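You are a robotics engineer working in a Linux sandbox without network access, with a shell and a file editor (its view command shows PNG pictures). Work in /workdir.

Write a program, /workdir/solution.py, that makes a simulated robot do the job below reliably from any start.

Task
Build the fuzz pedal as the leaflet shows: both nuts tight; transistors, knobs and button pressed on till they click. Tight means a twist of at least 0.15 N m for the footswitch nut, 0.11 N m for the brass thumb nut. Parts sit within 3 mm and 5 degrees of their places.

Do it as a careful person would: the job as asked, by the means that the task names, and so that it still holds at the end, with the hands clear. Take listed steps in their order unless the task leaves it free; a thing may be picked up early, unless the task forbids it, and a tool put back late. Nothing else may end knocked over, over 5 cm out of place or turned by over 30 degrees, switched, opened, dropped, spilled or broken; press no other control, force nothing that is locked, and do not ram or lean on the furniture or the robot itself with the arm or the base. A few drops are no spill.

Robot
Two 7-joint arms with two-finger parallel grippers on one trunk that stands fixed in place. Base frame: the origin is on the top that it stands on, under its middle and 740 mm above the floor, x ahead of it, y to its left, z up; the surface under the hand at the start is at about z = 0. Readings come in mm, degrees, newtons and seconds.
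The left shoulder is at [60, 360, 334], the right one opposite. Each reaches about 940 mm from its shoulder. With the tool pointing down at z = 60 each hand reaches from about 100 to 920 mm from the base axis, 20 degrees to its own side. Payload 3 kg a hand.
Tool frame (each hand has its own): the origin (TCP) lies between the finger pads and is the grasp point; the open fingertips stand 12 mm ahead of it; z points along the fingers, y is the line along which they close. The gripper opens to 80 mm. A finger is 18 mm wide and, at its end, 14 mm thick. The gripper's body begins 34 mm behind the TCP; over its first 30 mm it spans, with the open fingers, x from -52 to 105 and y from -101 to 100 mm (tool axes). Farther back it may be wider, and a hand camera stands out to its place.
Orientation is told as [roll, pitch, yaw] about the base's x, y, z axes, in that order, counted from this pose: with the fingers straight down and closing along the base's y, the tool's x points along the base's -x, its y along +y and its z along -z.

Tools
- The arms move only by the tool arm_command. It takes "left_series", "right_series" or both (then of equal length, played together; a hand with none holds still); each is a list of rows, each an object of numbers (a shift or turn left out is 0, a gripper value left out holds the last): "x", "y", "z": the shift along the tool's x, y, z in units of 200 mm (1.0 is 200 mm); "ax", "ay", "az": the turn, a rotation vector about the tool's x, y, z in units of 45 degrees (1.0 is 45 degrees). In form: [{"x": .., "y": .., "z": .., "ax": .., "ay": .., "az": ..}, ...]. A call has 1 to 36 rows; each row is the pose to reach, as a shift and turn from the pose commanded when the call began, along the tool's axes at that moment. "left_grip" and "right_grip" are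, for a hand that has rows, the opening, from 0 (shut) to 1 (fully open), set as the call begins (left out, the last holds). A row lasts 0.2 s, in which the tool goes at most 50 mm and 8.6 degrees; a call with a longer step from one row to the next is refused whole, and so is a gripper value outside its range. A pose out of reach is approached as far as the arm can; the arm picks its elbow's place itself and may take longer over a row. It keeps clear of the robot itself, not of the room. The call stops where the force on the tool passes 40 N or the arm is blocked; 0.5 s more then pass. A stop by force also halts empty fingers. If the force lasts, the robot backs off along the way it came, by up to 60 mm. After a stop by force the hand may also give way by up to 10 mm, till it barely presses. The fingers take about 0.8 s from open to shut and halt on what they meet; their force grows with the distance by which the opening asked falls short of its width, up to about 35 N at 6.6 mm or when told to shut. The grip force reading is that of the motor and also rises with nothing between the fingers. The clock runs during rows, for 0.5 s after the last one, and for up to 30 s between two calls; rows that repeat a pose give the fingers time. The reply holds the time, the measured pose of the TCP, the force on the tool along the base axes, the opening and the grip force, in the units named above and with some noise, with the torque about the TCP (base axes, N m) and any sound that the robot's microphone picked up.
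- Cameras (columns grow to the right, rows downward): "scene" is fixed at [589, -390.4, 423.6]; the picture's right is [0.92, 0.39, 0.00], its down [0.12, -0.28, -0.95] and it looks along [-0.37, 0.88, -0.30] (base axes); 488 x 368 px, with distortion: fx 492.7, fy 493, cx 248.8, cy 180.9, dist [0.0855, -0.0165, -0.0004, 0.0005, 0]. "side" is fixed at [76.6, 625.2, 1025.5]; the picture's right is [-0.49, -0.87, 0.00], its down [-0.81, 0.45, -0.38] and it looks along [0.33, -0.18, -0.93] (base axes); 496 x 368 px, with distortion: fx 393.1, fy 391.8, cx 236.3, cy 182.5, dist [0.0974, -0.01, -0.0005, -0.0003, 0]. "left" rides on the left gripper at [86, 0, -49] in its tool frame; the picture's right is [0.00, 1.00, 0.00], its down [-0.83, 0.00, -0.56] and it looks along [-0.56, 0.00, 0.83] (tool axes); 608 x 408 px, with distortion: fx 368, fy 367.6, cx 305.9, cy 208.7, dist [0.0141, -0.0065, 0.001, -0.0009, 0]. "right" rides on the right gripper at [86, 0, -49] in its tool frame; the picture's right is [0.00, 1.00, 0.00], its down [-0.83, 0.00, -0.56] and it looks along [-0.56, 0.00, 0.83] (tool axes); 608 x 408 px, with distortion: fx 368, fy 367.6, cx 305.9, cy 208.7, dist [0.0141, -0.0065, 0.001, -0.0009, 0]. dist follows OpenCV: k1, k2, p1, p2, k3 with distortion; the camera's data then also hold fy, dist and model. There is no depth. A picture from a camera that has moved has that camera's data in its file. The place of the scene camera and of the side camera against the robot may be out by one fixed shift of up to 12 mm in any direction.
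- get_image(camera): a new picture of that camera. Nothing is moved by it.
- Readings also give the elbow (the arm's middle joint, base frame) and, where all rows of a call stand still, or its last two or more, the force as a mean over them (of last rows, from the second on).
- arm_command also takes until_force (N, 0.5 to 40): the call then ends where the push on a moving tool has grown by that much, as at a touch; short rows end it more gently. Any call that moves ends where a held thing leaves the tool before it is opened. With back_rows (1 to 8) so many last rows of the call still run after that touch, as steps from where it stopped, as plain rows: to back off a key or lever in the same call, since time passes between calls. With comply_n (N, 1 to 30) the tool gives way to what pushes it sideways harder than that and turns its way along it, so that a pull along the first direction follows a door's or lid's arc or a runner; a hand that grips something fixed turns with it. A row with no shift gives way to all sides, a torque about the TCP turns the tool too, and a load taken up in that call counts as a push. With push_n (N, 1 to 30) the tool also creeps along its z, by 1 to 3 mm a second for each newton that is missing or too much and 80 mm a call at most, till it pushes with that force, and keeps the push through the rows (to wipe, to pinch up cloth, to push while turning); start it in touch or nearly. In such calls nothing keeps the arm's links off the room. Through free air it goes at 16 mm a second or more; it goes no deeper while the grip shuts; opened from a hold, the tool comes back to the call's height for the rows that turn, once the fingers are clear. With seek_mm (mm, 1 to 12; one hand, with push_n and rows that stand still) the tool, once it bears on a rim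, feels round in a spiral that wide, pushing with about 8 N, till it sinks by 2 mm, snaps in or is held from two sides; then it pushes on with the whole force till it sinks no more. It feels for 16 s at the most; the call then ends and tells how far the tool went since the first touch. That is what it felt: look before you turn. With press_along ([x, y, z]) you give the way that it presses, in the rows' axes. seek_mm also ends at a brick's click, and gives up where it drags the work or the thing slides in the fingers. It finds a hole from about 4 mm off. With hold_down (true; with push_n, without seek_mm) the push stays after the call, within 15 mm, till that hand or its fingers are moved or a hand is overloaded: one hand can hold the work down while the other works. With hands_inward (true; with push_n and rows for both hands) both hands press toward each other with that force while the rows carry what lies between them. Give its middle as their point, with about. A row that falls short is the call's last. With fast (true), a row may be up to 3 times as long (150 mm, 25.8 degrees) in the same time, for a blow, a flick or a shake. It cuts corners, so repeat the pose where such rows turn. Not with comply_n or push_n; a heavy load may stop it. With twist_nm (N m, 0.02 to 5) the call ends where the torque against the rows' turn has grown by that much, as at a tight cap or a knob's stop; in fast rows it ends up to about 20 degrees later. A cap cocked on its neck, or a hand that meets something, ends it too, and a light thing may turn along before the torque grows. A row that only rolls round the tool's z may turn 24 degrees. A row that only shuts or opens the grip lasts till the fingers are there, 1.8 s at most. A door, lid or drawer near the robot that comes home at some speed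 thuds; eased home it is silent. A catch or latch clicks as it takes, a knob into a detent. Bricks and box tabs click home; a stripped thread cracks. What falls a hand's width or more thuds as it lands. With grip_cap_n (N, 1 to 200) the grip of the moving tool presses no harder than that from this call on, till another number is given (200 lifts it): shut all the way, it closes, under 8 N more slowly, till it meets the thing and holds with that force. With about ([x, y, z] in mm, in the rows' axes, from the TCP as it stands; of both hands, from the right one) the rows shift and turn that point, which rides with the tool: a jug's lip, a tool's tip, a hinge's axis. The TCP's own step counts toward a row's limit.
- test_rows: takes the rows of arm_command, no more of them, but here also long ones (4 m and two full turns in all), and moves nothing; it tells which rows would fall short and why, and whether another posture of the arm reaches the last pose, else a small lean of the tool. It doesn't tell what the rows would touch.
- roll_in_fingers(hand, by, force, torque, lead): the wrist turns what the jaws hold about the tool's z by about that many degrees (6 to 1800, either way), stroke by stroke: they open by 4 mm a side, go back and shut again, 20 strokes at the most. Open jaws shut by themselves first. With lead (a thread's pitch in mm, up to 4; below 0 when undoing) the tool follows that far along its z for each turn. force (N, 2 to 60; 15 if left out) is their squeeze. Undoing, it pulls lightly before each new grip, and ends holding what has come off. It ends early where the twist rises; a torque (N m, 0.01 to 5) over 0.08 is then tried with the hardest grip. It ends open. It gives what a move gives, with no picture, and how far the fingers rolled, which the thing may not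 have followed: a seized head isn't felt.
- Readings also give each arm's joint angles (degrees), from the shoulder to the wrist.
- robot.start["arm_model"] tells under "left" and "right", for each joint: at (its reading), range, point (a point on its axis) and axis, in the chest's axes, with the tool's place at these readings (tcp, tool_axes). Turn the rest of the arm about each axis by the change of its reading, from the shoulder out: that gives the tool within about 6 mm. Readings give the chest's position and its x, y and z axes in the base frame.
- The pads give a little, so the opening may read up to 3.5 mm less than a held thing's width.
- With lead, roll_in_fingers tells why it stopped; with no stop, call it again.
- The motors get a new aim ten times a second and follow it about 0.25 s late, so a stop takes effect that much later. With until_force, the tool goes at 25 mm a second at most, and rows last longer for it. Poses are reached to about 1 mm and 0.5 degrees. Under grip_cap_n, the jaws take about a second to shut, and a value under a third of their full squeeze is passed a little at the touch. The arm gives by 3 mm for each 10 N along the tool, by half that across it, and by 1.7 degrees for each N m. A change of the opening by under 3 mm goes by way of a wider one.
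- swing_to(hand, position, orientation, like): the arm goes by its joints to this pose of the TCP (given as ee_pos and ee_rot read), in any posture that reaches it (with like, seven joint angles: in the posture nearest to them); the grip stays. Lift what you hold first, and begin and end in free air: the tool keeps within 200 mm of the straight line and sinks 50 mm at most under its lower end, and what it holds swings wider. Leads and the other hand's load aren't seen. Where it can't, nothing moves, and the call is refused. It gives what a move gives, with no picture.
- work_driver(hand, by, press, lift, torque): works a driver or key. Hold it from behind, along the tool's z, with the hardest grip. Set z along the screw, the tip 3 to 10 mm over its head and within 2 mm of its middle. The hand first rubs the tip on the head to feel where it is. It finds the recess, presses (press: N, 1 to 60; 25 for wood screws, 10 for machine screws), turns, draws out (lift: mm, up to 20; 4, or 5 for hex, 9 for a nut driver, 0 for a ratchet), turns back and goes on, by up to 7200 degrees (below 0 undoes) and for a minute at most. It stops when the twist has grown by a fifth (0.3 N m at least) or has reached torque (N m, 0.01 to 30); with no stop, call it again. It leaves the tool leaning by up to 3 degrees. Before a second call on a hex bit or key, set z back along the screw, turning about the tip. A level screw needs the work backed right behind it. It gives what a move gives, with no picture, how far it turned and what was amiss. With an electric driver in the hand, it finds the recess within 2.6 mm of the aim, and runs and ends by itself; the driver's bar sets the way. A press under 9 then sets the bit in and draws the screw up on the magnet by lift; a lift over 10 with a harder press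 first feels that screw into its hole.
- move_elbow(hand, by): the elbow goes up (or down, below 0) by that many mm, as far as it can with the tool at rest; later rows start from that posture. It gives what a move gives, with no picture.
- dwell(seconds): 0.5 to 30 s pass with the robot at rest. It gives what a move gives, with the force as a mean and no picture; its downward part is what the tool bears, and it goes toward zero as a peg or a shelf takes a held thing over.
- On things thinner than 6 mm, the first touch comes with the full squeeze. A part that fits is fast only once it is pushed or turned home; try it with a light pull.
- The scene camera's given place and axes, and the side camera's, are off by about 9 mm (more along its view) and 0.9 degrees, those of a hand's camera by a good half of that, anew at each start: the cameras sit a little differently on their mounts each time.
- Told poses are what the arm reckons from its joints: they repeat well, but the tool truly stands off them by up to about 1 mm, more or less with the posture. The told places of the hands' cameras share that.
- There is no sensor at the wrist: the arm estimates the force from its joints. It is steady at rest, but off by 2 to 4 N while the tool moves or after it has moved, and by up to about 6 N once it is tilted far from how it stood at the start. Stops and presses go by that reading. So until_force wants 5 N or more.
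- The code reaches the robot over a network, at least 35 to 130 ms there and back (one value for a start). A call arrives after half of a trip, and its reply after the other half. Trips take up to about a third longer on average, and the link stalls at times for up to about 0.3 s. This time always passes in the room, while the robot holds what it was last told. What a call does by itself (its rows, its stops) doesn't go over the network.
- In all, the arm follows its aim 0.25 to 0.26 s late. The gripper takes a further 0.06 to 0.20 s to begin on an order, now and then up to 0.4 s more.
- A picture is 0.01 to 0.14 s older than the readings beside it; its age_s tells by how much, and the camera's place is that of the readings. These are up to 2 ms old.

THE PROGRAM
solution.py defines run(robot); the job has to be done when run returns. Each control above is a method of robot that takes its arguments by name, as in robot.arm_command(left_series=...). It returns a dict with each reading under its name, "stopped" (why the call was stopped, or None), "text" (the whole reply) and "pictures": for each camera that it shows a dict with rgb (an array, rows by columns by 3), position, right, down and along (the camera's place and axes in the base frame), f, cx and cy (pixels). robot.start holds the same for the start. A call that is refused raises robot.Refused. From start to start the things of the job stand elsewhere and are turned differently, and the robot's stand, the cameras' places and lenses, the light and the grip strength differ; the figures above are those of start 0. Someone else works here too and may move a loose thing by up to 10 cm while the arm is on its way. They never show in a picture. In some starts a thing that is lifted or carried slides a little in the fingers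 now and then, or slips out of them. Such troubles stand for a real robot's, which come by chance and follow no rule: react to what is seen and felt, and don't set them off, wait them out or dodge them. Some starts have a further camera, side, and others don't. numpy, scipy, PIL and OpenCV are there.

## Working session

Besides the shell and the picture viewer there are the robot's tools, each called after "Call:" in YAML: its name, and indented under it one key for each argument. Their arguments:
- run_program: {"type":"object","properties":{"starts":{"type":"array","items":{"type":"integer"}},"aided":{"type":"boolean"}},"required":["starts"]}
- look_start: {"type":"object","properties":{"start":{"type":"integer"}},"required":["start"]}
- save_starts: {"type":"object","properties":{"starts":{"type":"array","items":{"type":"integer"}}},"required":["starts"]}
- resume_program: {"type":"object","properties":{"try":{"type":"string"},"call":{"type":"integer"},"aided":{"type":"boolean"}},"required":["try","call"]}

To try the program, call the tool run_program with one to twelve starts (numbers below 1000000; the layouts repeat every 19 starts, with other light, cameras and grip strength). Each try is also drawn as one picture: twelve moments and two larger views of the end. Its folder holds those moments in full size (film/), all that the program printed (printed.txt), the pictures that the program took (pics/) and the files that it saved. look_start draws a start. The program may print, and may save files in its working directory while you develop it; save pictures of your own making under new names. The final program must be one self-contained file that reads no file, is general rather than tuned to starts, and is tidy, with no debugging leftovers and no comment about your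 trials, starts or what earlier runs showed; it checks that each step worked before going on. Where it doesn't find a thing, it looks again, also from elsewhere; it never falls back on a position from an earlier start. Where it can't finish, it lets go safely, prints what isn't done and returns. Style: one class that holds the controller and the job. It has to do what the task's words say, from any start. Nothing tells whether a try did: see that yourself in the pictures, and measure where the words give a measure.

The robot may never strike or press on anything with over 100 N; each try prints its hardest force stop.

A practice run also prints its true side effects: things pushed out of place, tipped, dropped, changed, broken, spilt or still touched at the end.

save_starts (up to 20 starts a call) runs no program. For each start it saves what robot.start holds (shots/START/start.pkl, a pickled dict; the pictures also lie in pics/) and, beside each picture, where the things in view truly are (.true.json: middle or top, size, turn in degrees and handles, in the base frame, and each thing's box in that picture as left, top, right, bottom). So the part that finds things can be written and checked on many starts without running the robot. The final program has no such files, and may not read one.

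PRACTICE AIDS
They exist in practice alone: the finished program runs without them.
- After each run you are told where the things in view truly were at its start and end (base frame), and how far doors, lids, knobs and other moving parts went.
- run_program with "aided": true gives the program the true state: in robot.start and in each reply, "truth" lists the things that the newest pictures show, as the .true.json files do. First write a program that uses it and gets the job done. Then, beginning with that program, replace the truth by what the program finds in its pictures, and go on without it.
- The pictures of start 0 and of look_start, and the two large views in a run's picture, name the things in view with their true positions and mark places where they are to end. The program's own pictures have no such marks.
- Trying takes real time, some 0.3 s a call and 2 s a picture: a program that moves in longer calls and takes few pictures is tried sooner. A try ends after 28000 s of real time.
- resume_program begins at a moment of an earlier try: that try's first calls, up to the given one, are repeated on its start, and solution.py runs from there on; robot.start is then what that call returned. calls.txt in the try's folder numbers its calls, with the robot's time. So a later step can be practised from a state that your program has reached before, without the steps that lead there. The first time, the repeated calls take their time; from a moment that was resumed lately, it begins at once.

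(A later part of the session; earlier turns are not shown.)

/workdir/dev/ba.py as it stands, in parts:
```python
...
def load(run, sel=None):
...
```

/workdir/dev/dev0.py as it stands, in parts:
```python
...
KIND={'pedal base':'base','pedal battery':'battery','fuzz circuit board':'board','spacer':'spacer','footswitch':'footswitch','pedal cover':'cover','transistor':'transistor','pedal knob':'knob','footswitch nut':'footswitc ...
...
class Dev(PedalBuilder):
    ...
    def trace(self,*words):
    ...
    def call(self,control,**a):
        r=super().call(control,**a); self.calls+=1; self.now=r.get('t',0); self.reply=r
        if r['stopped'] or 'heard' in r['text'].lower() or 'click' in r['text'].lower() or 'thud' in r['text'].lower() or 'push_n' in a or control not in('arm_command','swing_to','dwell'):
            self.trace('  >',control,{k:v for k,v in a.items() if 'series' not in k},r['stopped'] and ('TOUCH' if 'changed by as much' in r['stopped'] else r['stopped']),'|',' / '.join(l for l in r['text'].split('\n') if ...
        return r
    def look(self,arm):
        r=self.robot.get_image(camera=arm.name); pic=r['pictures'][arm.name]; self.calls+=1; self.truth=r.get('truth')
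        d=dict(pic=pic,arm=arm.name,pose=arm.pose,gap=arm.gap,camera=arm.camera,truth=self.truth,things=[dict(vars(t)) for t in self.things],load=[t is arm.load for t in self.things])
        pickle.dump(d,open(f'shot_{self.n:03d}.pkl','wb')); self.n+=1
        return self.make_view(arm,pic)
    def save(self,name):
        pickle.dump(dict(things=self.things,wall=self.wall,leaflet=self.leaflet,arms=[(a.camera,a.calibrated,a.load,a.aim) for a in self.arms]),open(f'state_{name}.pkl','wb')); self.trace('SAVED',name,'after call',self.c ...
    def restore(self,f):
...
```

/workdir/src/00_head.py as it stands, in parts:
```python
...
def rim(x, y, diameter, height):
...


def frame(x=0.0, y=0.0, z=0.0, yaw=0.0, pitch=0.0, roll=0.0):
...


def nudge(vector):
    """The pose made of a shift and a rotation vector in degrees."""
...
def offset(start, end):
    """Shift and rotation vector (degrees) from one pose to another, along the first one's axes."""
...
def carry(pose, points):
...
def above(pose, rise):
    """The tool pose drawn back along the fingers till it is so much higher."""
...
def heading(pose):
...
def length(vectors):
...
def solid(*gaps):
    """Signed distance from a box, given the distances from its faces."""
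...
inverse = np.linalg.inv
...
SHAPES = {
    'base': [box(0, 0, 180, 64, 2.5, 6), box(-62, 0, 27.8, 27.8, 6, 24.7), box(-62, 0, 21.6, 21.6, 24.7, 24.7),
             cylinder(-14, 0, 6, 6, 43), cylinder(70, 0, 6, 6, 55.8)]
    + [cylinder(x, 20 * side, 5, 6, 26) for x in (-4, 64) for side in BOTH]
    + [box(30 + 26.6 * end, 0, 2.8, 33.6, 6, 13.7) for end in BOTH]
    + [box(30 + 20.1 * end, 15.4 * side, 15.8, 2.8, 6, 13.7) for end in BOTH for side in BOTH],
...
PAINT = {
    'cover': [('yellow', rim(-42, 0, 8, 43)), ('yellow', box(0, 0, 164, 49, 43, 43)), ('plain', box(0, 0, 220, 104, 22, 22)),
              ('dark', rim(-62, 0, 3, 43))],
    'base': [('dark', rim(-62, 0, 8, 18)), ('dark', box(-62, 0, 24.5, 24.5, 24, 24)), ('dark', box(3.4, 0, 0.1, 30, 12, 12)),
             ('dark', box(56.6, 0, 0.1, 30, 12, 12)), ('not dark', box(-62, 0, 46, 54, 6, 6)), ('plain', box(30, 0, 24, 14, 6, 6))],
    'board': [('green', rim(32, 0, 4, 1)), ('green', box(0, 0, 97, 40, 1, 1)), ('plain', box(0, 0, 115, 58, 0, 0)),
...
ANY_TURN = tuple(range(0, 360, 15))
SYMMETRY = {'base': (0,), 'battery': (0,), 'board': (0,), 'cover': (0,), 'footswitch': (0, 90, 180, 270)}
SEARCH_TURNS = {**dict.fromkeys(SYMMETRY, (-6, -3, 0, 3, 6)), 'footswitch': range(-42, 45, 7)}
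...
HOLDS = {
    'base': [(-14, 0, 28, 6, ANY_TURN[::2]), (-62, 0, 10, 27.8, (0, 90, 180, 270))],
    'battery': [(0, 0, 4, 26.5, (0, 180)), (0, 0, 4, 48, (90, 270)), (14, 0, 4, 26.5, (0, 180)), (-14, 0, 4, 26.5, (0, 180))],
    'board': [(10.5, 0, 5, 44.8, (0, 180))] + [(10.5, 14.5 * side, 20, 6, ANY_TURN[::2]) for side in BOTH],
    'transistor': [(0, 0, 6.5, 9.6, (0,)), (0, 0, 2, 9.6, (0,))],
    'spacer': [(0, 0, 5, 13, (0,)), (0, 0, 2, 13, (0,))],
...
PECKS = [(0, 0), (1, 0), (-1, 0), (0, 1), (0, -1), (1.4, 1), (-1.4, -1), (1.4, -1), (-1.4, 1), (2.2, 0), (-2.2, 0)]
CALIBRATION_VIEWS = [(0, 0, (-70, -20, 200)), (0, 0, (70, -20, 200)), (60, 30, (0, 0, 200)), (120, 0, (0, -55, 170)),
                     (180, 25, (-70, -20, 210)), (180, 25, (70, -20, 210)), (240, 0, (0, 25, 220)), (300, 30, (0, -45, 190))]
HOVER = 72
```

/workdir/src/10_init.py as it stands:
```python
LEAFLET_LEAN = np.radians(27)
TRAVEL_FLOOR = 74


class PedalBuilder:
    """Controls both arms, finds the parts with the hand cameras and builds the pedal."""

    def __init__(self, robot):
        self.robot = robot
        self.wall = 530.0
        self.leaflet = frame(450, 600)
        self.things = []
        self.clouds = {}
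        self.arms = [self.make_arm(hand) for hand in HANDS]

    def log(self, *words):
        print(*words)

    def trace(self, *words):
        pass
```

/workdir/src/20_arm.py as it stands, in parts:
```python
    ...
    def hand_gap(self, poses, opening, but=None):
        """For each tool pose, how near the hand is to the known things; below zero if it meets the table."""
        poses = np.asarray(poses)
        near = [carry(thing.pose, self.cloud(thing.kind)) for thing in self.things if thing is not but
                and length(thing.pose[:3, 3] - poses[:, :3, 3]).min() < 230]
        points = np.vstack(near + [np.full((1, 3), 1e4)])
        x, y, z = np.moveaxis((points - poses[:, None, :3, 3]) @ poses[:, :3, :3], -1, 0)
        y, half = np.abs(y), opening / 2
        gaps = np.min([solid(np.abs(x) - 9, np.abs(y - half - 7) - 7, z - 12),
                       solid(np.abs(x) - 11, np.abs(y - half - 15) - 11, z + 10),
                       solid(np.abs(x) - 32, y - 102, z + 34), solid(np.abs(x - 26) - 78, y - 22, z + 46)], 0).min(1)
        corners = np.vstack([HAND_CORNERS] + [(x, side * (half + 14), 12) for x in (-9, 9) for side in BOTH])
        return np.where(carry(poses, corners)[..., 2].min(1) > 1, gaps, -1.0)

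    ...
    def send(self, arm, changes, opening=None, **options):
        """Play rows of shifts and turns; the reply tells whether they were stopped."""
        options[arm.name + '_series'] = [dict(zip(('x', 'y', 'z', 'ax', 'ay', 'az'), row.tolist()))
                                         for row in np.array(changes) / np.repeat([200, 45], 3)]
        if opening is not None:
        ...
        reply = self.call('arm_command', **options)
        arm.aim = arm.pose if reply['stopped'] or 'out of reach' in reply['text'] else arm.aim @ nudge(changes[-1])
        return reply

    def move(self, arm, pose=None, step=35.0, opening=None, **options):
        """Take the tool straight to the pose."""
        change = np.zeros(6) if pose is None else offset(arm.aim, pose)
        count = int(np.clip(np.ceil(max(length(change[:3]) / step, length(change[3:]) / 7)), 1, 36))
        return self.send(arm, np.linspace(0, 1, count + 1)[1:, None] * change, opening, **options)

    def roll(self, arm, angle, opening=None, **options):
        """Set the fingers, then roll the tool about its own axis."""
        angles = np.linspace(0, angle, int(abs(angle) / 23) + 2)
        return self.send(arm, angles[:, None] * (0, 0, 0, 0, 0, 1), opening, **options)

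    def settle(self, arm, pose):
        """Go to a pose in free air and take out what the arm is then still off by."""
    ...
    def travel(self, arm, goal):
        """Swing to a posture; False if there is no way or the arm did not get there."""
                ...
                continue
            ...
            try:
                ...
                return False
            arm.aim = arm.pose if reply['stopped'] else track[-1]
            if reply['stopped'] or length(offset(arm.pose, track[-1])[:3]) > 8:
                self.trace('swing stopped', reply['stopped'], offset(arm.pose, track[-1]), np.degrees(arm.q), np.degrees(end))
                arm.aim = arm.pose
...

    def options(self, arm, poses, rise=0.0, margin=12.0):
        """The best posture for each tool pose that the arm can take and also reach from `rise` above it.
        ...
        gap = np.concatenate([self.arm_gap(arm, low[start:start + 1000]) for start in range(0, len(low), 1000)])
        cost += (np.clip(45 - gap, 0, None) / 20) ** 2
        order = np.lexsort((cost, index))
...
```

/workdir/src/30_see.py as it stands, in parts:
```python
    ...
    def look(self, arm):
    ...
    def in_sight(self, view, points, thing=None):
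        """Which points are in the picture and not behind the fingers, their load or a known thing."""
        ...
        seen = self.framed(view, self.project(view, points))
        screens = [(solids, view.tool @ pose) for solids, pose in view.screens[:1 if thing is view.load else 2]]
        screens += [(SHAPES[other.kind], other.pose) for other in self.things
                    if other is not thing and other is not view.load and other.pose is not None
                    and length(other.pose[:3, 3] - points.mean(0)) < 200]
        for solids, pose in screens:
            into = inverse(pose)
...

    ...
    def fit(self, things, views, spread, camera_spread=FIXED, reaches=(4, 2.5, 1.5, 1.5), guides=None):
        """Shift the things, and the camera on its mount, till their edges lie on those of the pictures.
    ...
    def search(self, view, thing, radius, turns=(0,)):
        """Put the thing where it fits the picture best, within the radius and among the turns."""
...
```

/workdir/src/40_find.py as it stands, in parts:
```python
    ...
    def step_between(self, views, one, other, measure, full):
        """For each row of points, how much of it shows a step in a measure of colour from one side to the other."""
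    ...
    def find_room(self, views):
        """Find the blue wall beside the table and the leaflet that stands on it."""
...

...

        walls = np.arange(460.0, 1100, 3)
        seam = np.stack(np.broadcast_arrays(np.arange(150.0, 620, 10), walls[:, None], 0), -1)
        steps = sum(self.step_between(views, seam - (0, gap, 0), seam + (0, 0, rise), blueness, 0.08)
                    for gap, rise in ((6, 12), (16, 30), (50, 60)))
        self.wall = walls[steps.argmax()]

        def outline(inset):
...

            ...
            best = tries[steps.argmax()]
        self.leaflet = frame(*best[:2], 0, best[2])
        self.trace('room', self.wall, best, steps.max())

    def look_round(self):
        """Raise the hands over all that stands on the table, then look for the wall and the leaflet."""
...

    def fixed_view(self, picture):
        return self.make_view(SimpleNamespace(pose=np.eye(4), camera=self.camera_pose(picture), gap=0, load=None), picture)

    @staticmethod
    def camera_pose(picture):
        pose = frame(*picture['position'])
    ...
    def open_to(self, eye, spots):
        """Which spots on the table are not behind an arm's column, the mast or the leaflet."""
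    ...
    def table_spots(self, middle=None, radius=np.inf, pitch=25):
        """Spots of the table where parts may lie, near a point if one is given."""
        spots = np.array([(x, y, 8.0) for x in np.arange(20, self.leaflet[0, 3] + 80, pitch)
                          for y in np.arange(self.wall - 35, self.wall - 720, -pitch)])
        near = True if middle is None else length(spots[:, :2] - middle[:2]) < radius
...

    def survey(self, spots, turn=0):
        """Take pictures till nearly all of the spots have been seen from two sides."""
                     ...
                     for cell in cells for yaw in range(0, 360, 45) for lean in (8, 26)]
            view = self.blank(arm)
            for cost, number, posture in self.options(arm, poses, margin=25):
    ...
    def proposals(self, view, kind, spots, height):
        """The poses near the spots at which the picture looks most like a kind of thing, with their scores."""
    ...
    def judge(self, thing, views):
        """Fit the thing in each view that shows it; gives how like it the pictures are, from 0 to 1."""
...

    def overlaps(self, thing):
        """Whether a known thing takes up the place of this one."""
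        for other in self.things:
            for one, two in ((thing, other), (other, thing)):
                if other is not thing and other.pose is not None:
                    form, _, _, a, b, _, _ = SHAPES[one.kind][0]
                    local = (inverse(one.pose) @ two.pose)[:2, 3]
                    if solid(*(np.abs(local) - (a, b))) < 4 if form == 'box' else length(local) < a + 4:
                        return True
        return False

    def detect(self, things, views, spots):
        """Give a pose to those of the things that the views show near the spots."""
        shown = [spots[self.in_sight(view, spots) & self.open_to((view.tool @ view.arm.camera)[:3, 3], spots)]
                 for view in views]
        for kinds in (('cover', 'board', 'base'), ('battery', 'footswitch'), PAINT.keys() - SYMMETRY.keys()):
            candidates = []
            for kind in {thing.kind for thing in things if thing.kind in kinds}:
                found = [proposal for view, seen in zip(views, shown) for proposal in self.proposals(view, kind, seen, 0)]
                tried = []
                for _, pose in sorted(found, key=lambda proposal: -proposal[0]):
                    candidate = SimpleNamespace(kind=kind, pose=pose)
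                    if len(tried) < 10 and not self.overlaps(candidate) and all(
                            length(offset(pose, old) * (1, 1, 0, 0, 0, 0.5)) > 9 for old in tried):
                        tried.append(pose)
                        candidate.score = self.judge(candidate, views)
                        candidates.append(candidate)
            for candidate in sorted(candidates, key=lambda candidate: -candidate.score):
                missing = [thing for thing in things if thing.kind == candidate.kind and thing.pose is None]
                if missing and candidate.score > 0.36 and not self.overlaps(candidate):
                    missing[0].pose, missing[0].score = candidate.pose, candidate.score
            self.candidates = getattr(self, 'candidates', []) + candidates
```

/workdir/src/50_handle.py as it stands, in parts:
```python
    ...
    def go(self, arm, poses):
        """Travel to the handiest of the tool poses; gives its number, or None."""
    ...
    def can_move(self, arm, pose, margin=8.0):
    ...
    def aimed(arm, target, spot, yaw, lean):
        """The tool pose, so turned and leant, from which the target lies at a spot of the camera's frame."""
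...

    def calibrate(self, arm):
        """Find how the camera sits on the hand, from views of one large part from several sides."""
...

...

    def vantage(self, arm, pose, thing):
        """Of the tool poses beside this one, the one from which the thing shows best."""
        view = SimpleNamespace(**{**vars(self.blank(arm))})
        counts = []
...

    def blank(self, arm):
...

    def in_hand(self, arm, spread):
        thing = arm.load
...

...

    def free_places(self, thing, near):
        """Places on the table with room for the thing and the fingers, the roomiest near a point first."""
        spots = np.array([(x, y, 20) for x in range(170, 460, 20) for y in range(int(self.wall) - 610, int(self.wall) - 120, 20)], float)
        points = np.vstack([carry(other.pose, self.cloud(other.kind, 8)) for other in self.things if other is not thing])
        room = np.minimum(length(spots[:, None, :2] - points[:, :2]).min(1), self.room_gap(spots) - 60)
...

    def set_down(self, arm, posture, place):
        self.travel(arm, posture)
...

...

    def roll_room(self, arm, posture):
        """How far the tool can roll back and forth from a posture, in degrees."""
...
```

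```bash
cd /workdir && python3 - <<'EOF'
import re
def sub(f,a,b,n=1):
    s=open(f).read(); assert a in s,(f,a); open(f,'w').write(s.replace(a,b) if n==0 else s.replace(a,b,n))
F='/workdir/src/40_find.py'
sub(F,"""        walls = np.arange(460.0, 1100, 3)
        seam = np.stack(np.broadcast_arrays(np.arange(150.0, 620, 10), walls[:, None], 0), -1)
        steps = sum(self.step_between(views, seam - (0, gap, 0), seam + (0, 0, rise), blueness, 0.08)
                    for gap, rise in ((6, 12), (16, 30), (50, 60)))
        self.wall = walls[steps.argmax()]
""","""        ends = np.arange(480.0, 1100, 1.5)
        edge = np.stack(np.broadcast_arrays(np.arange(150.0, 620, 10), ends[:, None], 0), -1)
        steps = sum(self.step_between(views, edge - (0, gap, 0), edge + (0, gap, 0), blueness, 0.08) for gap in (2.5, 8, 30))
        self.wall = ends[steps.argmax()] + WALL_GAP
""")
sub(F,"self.leaflet = frame(*best[:2], 0, best[2])","self.leaflet = frame(best[0] - 3, best[1], 0, best[2])")
sub(F,"np.arange(self.wall - 35, self.wall - 720, -pitch)","np.arange(self.wall - 30, self.wall - 720, -pitch)")
s=open(F).read()
a=s.index("    def fixed_view(self"); b=s.index("    @staticmethod\n    def camera_pose")
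s=s[:a]+s[b:]
a=s.index("    def overlaps(")
s=s[:a]+'''    def overlaps(self, thing):
        """Whether a known thing takes up the place of this one."""
        for other in self.known(thing):
            for one, two in ((thing, other), (other, thing)):
                form, _, _, a, b, _, _ = SHAPES[one.kind][0]
                local = (inverse(one.pose) @ two.pose)[:2, 3]
                if solid(*(np.abs(local) - (a, b))) < 4 if form == 'box' else length(local) < a + 4:
                    return True
        return False

    def detect(self, things, views, spots):
        """Give a pose to those of the things that the views show near the spots."""
        shown = [spots[self.in_sight(view, spots) & self.open_to((view.tool @ view.arm.camera)[:3, 3], spots)]
                 for view in views]
        for kinds in (LARGE, ('battery', 'footswitch'), PAINT.keys() - SYMMETRY.keys()):
            candidates = []
            heights = {thing.kind: 0 if thing.seat is None else thing.seat[2, 3] for thing in things
                       if thing.kind in kinds and thing.pose is None}
            for kind, height in heights.items():
                found = [each for view, seen in zip(views, shown) for each in self.proposals(view, kind, seen, height)]
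                tried = []
                for _, pose in sorted(found, key=lambda proposal: -proposal[0]):
                    candidate = SimpleNamespace(kind=kind, pose=pose)
                    if len(tried) < 10 and not self.overlaps(candidate) and all(
                            length(offset(pose, old) * (1, 1, 0, 0, 0, 0.5)) > 9 for old in tried):
                        tried.append(pose)
                        candidate.score = self.judge(candidate, views)
                        candidates.append(candidate)
            for candidate in sorted(candidates, key=lambda candidate: -candidate.score):
                missing = [thing for thing in things if thing.kind == candidate.kind and thing.pose is None]
                if missing and candidate.score > 0.4 and not self.overlaps(candidate):
                    self.put(missing[0], candidate.pose)
                    self.trace('found', candidate.kind, candidate.score, candidate.pose[:3, 3], heading(candidate.pose))
            self.candidates = getattr(self, 'candidates', []) + candidates

    def known(self, but=None):
        """The things whose places are known and that are in no hand."""
        return [thing for thing in self.things if thing.pose is not None and thing is not but
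                and all(thing is not arm.load for arm in self.arms)]

    def put(self, thing, pose):
        """Note a thing's place, and that of all that is built together with it."""
        thing.pose = pose
        if thing.seat is not None:
            for other in self.things:
                if other.seat is not None:
                    other.pose = pose @ inverse(thing.seat) @ other.seat

    def lose(self, thing, near=None):
        """Forget where a thing is, with all that is built together with it."""
        near = thing.pose[:3, 3] if near is None else near
        for other in self.things:
            if other is thing or other.seat is not None and thing.seat is not None:
                other.pose, other.near = None, near

    def missing(self):
        """The parts to look for: the lost loose ones, and the topmost large one of a lost pedal."""
        lost = [thing for thing in self.things if thing.pose is None and thing.kind in HOLDS]
        built = [thing for kind in LARGE for thing in lost if thing.kind == kind and thing.seat is not None]
        return built[:1] + [thing for thing in lost if thing.seat is None]

    def find_all(self):
        """Look the whole table over, and calibrate the cameras on a large part."""
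        views = self.look_round()
        spots = self.table_spots()
        close = self.survey(spots)
        self.detect([thing for thing in self.things if thing.kind in LARGE], close, spots)
        for arm in sorted(self.arms, key=lambda arm: arm is not close[-1].arm):
            if any(view.arm is arm for view in close):
                self.calibrate(arm)
        self.find_room([view for view in views + close if view.arm.calibrated] or views)
        for thing in self.known():
            self.judge(thing, close)
            self.put(thing, thing.pose)
        self.detect(self.things, close, spots)

    def find_missing(self):
        """Look for lost parts, first round where they were and then all over the table."""
        for radius, turn in ((135, 0), (np.inf, 15), (np.inf, 30)):
            if self.missing():
                spots = np.unique(np.vstack([self.table_spots(thing.near, radius) for thing in self.missing()]), axis=0)
                views = self.survey(spots, turn)
                self.detect(self.missing() + [thing for thing in self.things if thing.kind not in HOLDS], views, spots)
        if self.missing():
            raise LookupError(f'the {self.missing()[0].kind} is nowhere to be seen')
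'''
open(F,'w').write(s)

H='/workdir/src/00_head.py'
sub(H,"HOVER = 72\n","""HOVER = 72
WALL_GAP = 14
LARGE = ('cover', 'board', 'base')
# The leaflet's steps: part, what it goes on, its seat there, how far over the seat it is still clear, and the way.
STEPS = [SimpleNamespace(kind=kind, host=host, seat=frame(*seat), entry=entry, way=way) for kind, host, seat, entry, way in (
    ('battery', 'base', (30, 0, 6), 8, 'lay'),
    ('board', 'base', (27.5, 0, 26), 31, 'lay'),
    ('transistor', 'board', (-17.5, 13.5, 1.65), 4.5, 'press'),
    ('transistor', 'board', (-17.5, -13.5, 1.65), 4.5, 'press'),
    ('spacer', 'base', (-14, 0, 27.65), 16.5, 'lay'),
    ('spacer', 'base', (70, 0, 27.65), 29.5, 'lay'),
    ('footswitch', 'base', (-62, 0, 18), 7, 'lay'),
    ('cover', 'base', (0, 0, 6), 62, 'lay'),
    ('thumb nut', 'cover', (70, 0, 43), 8, 'screw'),
    ('footswitch nut', 'cover', (-62, 0, 43), 20, 'screw'),
    ('knob', 'cover', (38, 14.5, 45), 11, 'press'),
    ('knob', 'cover', (38, -14.5, 45), 11, 'press'),
    ('button', 'cover', (-62, 0, 54), 9, 'press'))]
TIGHT = {'thumb nut': 0.11, 'footswitch nut': 0.15}
STRANGERS = ['guitar knob'] * 3 + ['guitar switch tip']
""")
I='/workdir/src/10_init.py'
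sub(I,"        self.things = []\n","""        self.things = [SimpleNamespace(kind=kind, pose=None, seat=None, near=None)
                       for kind in ['base'] + [step.kind for step in STEPS] + STRANGERS]
        self.things[0].seat = np.eye(4)
        self.random, self.whim = np.random.default_rng(1), 0.0
""")
A='/workdir/src/20_arm.py'
sub(A,"""for thing in self.things if thing is not but
                and length(""","""for thing in self.known(but)
                if length(""")
sub(A,"""        arm.aim = arm.pose if reply['stopped'] or 'out of reach' in reply['text'] else arm.aim @ nudge(changes[-1])
        return reply
""","""        arm.aim = arm.pose if reply['stopped'] or 'out of reach' in reply['text'] else arm.aim @ nudge(changes[-1])
        self.check_loads()
        if reply['stopped'] and not options.keys() & {'until_force', 'twist_nm'}:
            raise RuntimeError('the hand was stopped on its way')
        return reply

    def check_loads(self):
        for arm in self.arms:
            if arm.load and arm.gap < arm.load.width - 3:
                thing, arm.load = arm.load, None
                self.lose(thing, arm.pose[:3, 3])
                raise RuntimeError(f'the {thing.kind} slipped out of the fingers')
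""")
sub(A,"""            arm.aim = arm.pose if reply['stopped'] else track[-1]
""","""            arm.aim = arm.pose if reply['stopped'] else track[-1]
            self.check_loads()
""")
sub(A,"cost += (np.clip(45 - gap, 0, None) / 20) ** 2","cost += (np.clip(45 - gap, 0, None) / 20) ** 2 + self.whim * self.random.random(len(poses))[index]")
S='/workdir/src/30_see.py'
sub(S,"""        screens += [(SHAPES[other.kind], other.pose) for other in self.things
                    if other is not thing and other is not view.load and other.pose is not None
                    and length(other.pose[:3, 3] - points.mean(0)) < 200]
""","""        screens += [(SHAPES[other.kind], other.pose) for other in self.known(thing)
                    if len(points) and length(other.pose[:3, 3] - points).min() < 160]
""")
sub(S,"view.screens[:1 if thing is view.load else 2]]","view.screens[:1 if thing and thing is view.load else 2]]")

G='/workdir/src/50_handle.py'
s=open(G).read()
a=s.index("    def calibrate("); b=s.index("    def vantage(")
s=s[:a]+'''    def calibration_poses(self, arm, thing, wanted):
        middle = carry(thing.pose, np.array([0, 0, 25.0 if thing.kind in LARGE else 10.0]))
        return [self.aimed(arm, middle, spot, yaw + turn, lean) for yaw, lean, spot in wanted for turn in (-25, 0, 25)]

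    def calibrate(self, arm):
        """Find how the camera sits on the hand, from views of one part from several sides."""
        def merit(thing):
            reachable = {number // 3 for _, number, _ in self.options(arm, self.calibration_poses(arm, thing, CALIBRATION_VIEWS))}
            return (len(reachable) + 2 * (thing.kind == 'cover') + 2 * (thing.kind in LARGE)) * (len(reachable) >= 4)

        merits = [(merit(thing), thing) for thing in self.known() if thing.kind in SYMMETRY]
        for _, thing in sorted((each for each in merits if each[0]), key=lambda each: -each[0]):
            known, views, guides, wanted = thing.pose, [], [], list(CALIBRATION_VIEWS)
            while wanted:
                number = self.go(arm, self.calibration_poses(arm, thing, wanted))
                if number is None:
                    break
                wanted.pop(number // 3)
                view = self.look(arm)
                self.search(view, thing, 28, (-4, 0, 4))
                share, count = self.fit([thing], [view], (8, 8, 8, 0.7, 0.7, 3), reaches=(10, 6, 4, 2.5, 1.5))
                if share > 0.65 and count > 80:
                    views.append(view)
                    guides.append(inverse(view.tool @ arm.camera) @ thing.pose)
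                thing.pose = known
            if len(views) >= 4:
                camera = arm.camera
                self.fit([thing], views, (20, 20, 1, 0, 0, 5), (5, 5, 5, 1, 1, 1), (80, 20, 6), guides)
                share, _ = self.fit([thing], views, (2, 2, 1, 0, 0, 1), (2, 2, 2, 0.5, 0.5, 0.5))
                self.trace('calibrated', arm.name, thing.kind, len(views), share, offset(camera, arm.camera))
                if share > 0.65:
                    self.put(thing, frame(*thing.pose[:2, 3], known[2, 3], heading(thing.pose)))
                    arm.calibrated = True
                    return
                arm.camera, thing.pose = camera, known

    def locate(self, thing, views, radius=0.0):
        """Measure a thing in close views, searching within the radius; a setback if it is not there."""
        known = thing.pose
        if radius:
            self.search(views[-1], thing, radius, SEARCH_TURNS.get(thing.kind, (0,)))
        share, count = self.fit([thing], views, (3, 3, 0.5, 0, 0, 3), reaches=(5, 3, 2, 1.5, 1.5))
        self.trace('locate', thing.kind, share, count, offset(known, thing.pose))
        if share < 0.45 or count < 20:
            self.lose(thing)
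            raise RuntimeError(f'the {thing.kind} is not where it was')
        self.put(thing, thing.pose)

'''+s[b:]
s=s.replace("view = SimpleNamespace(**{**vars(self.blank(arm))})","view = self.blank(arm)")
a=s.index("    def in_hand("); b=s.index("    def free_places(")
s=s[:a]+'''    def reach(self, arm, posture):
        if not self.travel(arm, posture):
            raise RuntimeError('the arm found no way')

    def in_hand(self, arm, view, spread):
        """Where the picture shows the held part, in the tool's frame."""
        thing = arm.load
        thing.pose = view.tool @ thing.grip
        share, count = self.fit([thing], [view], spread)
        self.trace('in hand', thing.kind, share, count, offset(thing.grip, inverse(view.tool) @ thing.pose), arm.gap)
        return inverse(view.tool) @ thing.pose

    def pick(self, thing, plan):
        arm, grip, width = plan.arm, plan.grip.pose, plan.grip.width
        if not arm.calibrated:
            self.calibrate(arm)
        self.put(thing, plan.take.place)
        self.reach(arm, plan.take.posture)
        self.move(arm, self.vantage(arm, arm.aim, thing), opening=width + 10)
        views = [self.look(arm)]
        self.locate(thing, views, 12)
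        if self.hand_gap([thing.pose @ grip], width + 10, thing)[0] < 0.2 or not self.can_move(arm, above(thing.pose @ grip, HOVER)):
            raise RuntimeError(f'there is no room for this grip on the {thing.kind}')
        top = max(solid[6] for solid in SHAPES[thing.kind])
        self.move(arm, above(thing.pose @ grip, HOVER))
        self.move(arm, above(thing.pose @ grip, top + 20 - grip[2, 3]))
        self.locate(thing, views + [self.look(arm)])
        self.move(arm, above(thing.pose @ grip, top + 18 - grip[2, 3]))
        self.move(arm, thing.pose @ grip, until_force=10)
        if length(offset(thing.pose @ grip, arm.pose)[:3]) > 2.5:
            raise RuntimeError(f'the fingers met something on the way to the {thing.kind}')
        self.move(arm, opening=0)
        self.trace('gripped', offset(thing.pose @ grip, arm.pose), arm.gap, arm.force)
        if not width - 3.5 < arm.gap < width + 1.5:
            self.move(arm, opening=width + 10)
            self.lose(thing)
            raise RuntimeError(f'the fingers did not close on the {thing.kind}')
        thing.grip, thing.width, arm.load = inverse(arm.pose) @ thing.pose, arm.gap, thing
        thing.grip = self.in_hand(arm, self.look(arm), (1, 2, 0, 0, 0, 2))
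        self.move(arm, above(arm.aim, HOVER))
        self.in_hand(arm, self.look(arm), (1, 1, 1, 1, 1, 1))

    def held(self, arm):
        return [SimpleNamespace(pose=inverse(arm.load.grip), width=arm.gap)]

    def approach(self, arm, host, step):
        """Bring the held part just over its seat on the host; gives the tool pose with the part home."""
        thing = arm.load
        stances = self.stances(arm, thing, [host.pose @ step.seat], self.held(arm), 5)
        if not stances:
            raise RuntimeError(f'the {thing.kind} cannot be fitted from this grip')
        hold = inverse(host.pose) @ stances[0].place @ inverse(thing.grip)
        self.reach(arm, stances[0].posture)
        self.move(arm, self.vantage(arm, arm.aim, host))
        views = [self.look(arm)]
        self.locate(host, views, 12)
        self.move(arm, frame(z=HOVER) @ host.pose @ hold)
        self.move(arm, frame(z=step.entry + 5) @ host.pose @ hold)
        views.append(self.look(arm))
        self.in_hand(arm, views[-1], (1, 1, 1, 1, 1, 1))
        self.locate(host, views)
        home = host.pose @ hold
        self.settle(arm, frame(z=step.entry + 3) @ home)
        self.trace('over', offset(home, arm.pose))
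        return home

    def release(self, arm):
        thing, arm.load = arm.load, None
        pose = arm.pose @ thing.grip
        self.put(thing, frame(*pose[:3, 3], heading(pose)))
        self.move(arm, opening=arm.gap + 5)
        self.move(arm, above(arm.aim, HOVER))

'''+s[b:]
s=s.replace("for other in self.things if other is not thing])","for other in self.known(thing)])")
a=s.index("    def set_down("); b=s.index("    def roll_room(")
s=s[:a]+'''    def set_down(self, arm, stance):
        thing = arm.load
        self.reach(arm, stance.posture)
        home = stance.place @ inverse(thing.grip)
        self.move(arm, above(home, 10))
        self.move(arm, frame(z=-3) @ home, step=5, until_force=6)
        self.release(arm)
        self.put(thing, frame(*thing.pose[:2, 3], 0, heading(thing.pose)))

'''+s[b:]
open(G,'w').write(s)
EOF
cat > src/60_job.py <<'EOF'

    # ---------------------------------------------------------------- the job

    def lower(self, arm, home, force):
        """Go straight down till home or a touch; gives how far short of home it ended, and whether a click came."""
        reply = self.move(arm, frame(z=home[2, 3] - arm.pose[2, 3] - 0.3 * force - 1.5) @ arm.aim, step=5, until_force=force)
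        self.trace('down', force, offset(home, arm.pose), arm.force)
        return arm.pose[2, 3] - home[2, 3], 'snap' in reply['text'] or 'click' in reply['text']

    def feel_in(self, arm, home, step, forces):
        """Lower the held part into its seat, trying close by where it meets a rim."""
        for x, y in PECKS:
            if x or y:
                self.settle(arm, frame(z=short + 2.5) @ home @ frame(x, y))
            for force in forces:
                short, clicked = self.lower(arm, home, force)
                if clicked or short < 2:
                    return short, clicked
        raise RuntimeError(f'the {step.kind} did not go in')

    def lay(self, arm, home, step):
        self.feel_in(arm, home, step, (7,))
        self.release(arm)

    def press(self, arm, home, step):
        short, clicked = self.feel_in(arm, home, step, (7, 13))
        for force in (13, 19, 26):
            if not clicked:
                short, clicked = self.lower(arm, home, force)
        if not clicked:
            raise RuntimeError(f'the {step.kind} did not click')
        self.release(arm)

    def screw(self, arm, home, step):
        """Run the held nut down its thread, stroke by stroke, till it is tight."""
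        thing, width = arm.load, arm.gap
        self.move(arm, frame(z=home[2, 3] - arm.pose[2, 3] + 4) @ arm.aim, step=5)
        self.trace('on thread', offset(home, arm.pose), arm.force)
        back, forth = self.roll_room(arm, arm.q)
        self.roll(arm, back)
        thing.pose, arm.load = home @ thing.grip, None
        start, turned, stops = arm.aim, 0.0, 0
        while stops < 2 and turned < 3400:
            reply = self.roll(arm, forth - back, 0, twist_nm=TIGHT[step.kind] + 0.03)
            done = (offset(start, arm.pose)[5] + 20) % 360 - 20
            turned += max(done, 10)
            stops = stops + 1 if reply['stopped'] and done < 60 and turned > 1500 else 0
            self.trace('stroke', forth - back, done, turned, bool(reply['stopped']), arm.pose[2, 3] - home[2, 3], arm.twist, arm.gap)
            self.roll(arm, -done, width + 6)
            self.move(arm, frame(z=-np.clip(turned / 360 - 1.5, 0, 4)) @ start)
        self.move(arm, above(arm.aim, HOVER))
        if stops < 2:
            raise RuntimeError(f'the {step.kind} did not get tight')

    def confirm(self, arm, thing, host, step):
        """See that the part sits in its seat, and count it as built in."""
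        seat = min((host.pose @ step.seat @ frame(yaw=turn) for turn in SYMMETRY.get(thing.kind, ANY_TURN)),
                   key=lambda pose: abs(offset(pose, thing.pose)[5]))
        thing.pose = seat
        self.move(arm, self.vantage(arm, arm.aim, thing))
        share, count = self.fit([thing], [self.look(arm)], (1.5, 1.5, 1, 0, 0, 2))
        self.trace('confirm', thing.kind, share, count, offset(seat, thing.pose))
        if thing.kind not in LARGE:
            thing.pose = seat
        thing.pose = frame(*thing.pose[:2, 3], seat[2, 3], heading(thing.pose))
        thing.seat = host.seat @ inverse(host.pose) @ thing.pose

    def fetch(self, step, host):
        """Take a loose part for the step in a grip that allows to fit it; gives the arm."""
        loose = [thing for thing in self.things if thing.kind == step.kind and thing.seat is None]
        for _ in range(3):
            plans = [(self.plan(thing, [host.pose @ step.seat]), thing) for thing in loose]
            plan, thing = min(plans, key=lambda each: each[0].cost if each[0] else np.inf)
            if plan:
                self.trace('plan', thing.kind, plan.arm.name, plan.cost)
                self.pick(thing, plan)
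                return plan.arm
            plans = [(self.plan(thing, self.free_places(thing, host.pose[:3, 3]), True), thing) for thing in loose]
            plan, thing = min(plans, key=lambda each: each[0].cost if each[0] else np.inf)
            if not plan:
                break
            self.trace('relay', thing.kind, plan.arm.name, plan.cost)
            self.pick(thing, plan)
            self.set_down(plan.arm, plan.put)
        raise LookupError(f'the {step.kind} is out of reach')

    def recover(self):
        """Draw the hands up out of the work and put down what they hold."""
        for arm in self.arms:
            if arm.pose[2, 3] < 125:
                self.move(arm, above(arm.aim, 130 - arm.pose[2, 3]))
            if arm.load:
                places = self.free_places(arm.load, arm.pose[:3, 3])
                for stance in self.stances(arm, arm.load, places, self.held(arm), 5).values():
                    self.set_down(arm, stance)

    def do_step(self, step):
        host = next(thing for thing in self.things if thing.kind == step.host)
        for attempt in range(6):
            self.whim = 1.5 * attempt
            try:
                if attempt:
                    self.recover()
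                self.find_missing()
                arm = self.fetch(step, host)
                thing = arm.load
                getattr(self, step.way)(arm, self.approach(arm, host, step), step)
                self.confirm(arm, thing, host, step)
                return
            except RuntimeError as setback:
                self.trace('SETBACK', setback)
        raise LookupError(f'the {step.kind} could not be fitted')

    def build(self):
        todo = list(STEPS)
        try:
            self.find_all()
            while todo:
                self.trace('==== STEP', todo[0].kind)
                self.do_step(todo[0])
                todo.pop(0)
        except LookupError as reason:
            print(f'Not done: {", ".join(step.kind for step in todo)} ({reason}).')
            self.recover()
        for arm in self.arms:
            self.travel(arm, arm.parked)
EOF
python3 - <<'EOF'
f='/workdir/dev/dev0.py'; s=open(f).read()
s=s.replace("""        r=self.robot.get_image(camera=arm.name); pic=r['pictures'][arm.name]; self.calls+=1; self.truth=r.get('truth')
""","""        r=self.robot.get_image(camera=arm.name); pic=r['pictures'][arm.name]; self.calls+=1; self.truth=r.get('truth')
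        for t in self.truth or []:
            if arm.load and KIND.get(t['name'])==arm.load.kind and length(t['centre']-arm.pose[:3,3])<45:
                mid=carry(arm.pose@arm.load.grip,np.array([0,0,t['size'][2]/2-.3])); d=(t['centre']-mid)@arm.pose[:3,:3]
                self.trace('    true in hand',d.round(1),'tilt',t['tilt'],'yaw',round((t['yaw']+90-heading(arm.pose@arm.load.grip)+180)%360-180))
""")
s=s.replace("if r['stopped'] or 'heard'","if r['stopped'] and not ('changed by as much' in r['stopped'] or 'twist_nm' in a) or 'leant' in r['text'] or 'heard'")
s+='''    def confirm(self,arm,thing,host,step):
        super().confirm(arm,thing,host,step)
        for t in self.truth or []:
            if KIND.get(t['name'])==thing.kind and length(t['centre'][:2]-thing.pose[:2,3])<12: self.trace('    true seat',thing.kind,(t['centre'][:2]-thing.pose[:2,3]).round(1),'foot',t['foot_top_z'][0],'want',thing.pose[2,3],'tilt',t['tilt'])
        self.save(f'{self.calls}')
'''
s=s.replace("self.trace('SAVED',name,'after call',self.calls)","self.trace('saved',name)")
open(f,'w').write(s)
EOF
cat > dev/full.py <<'EOF'

def run(robot):
    pickle.dump(robot.start,open('start.pkl','wb'))
    b=Dev(robot); t0=time.time()
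    try: b.build()
    finally: print('setbacks',open('trace.txt').read().count('SETBACK'),'real',round(time.time()-t0))
EOF
dev/mk.sh dev/full.py
```

```text
1461 solution.py
```

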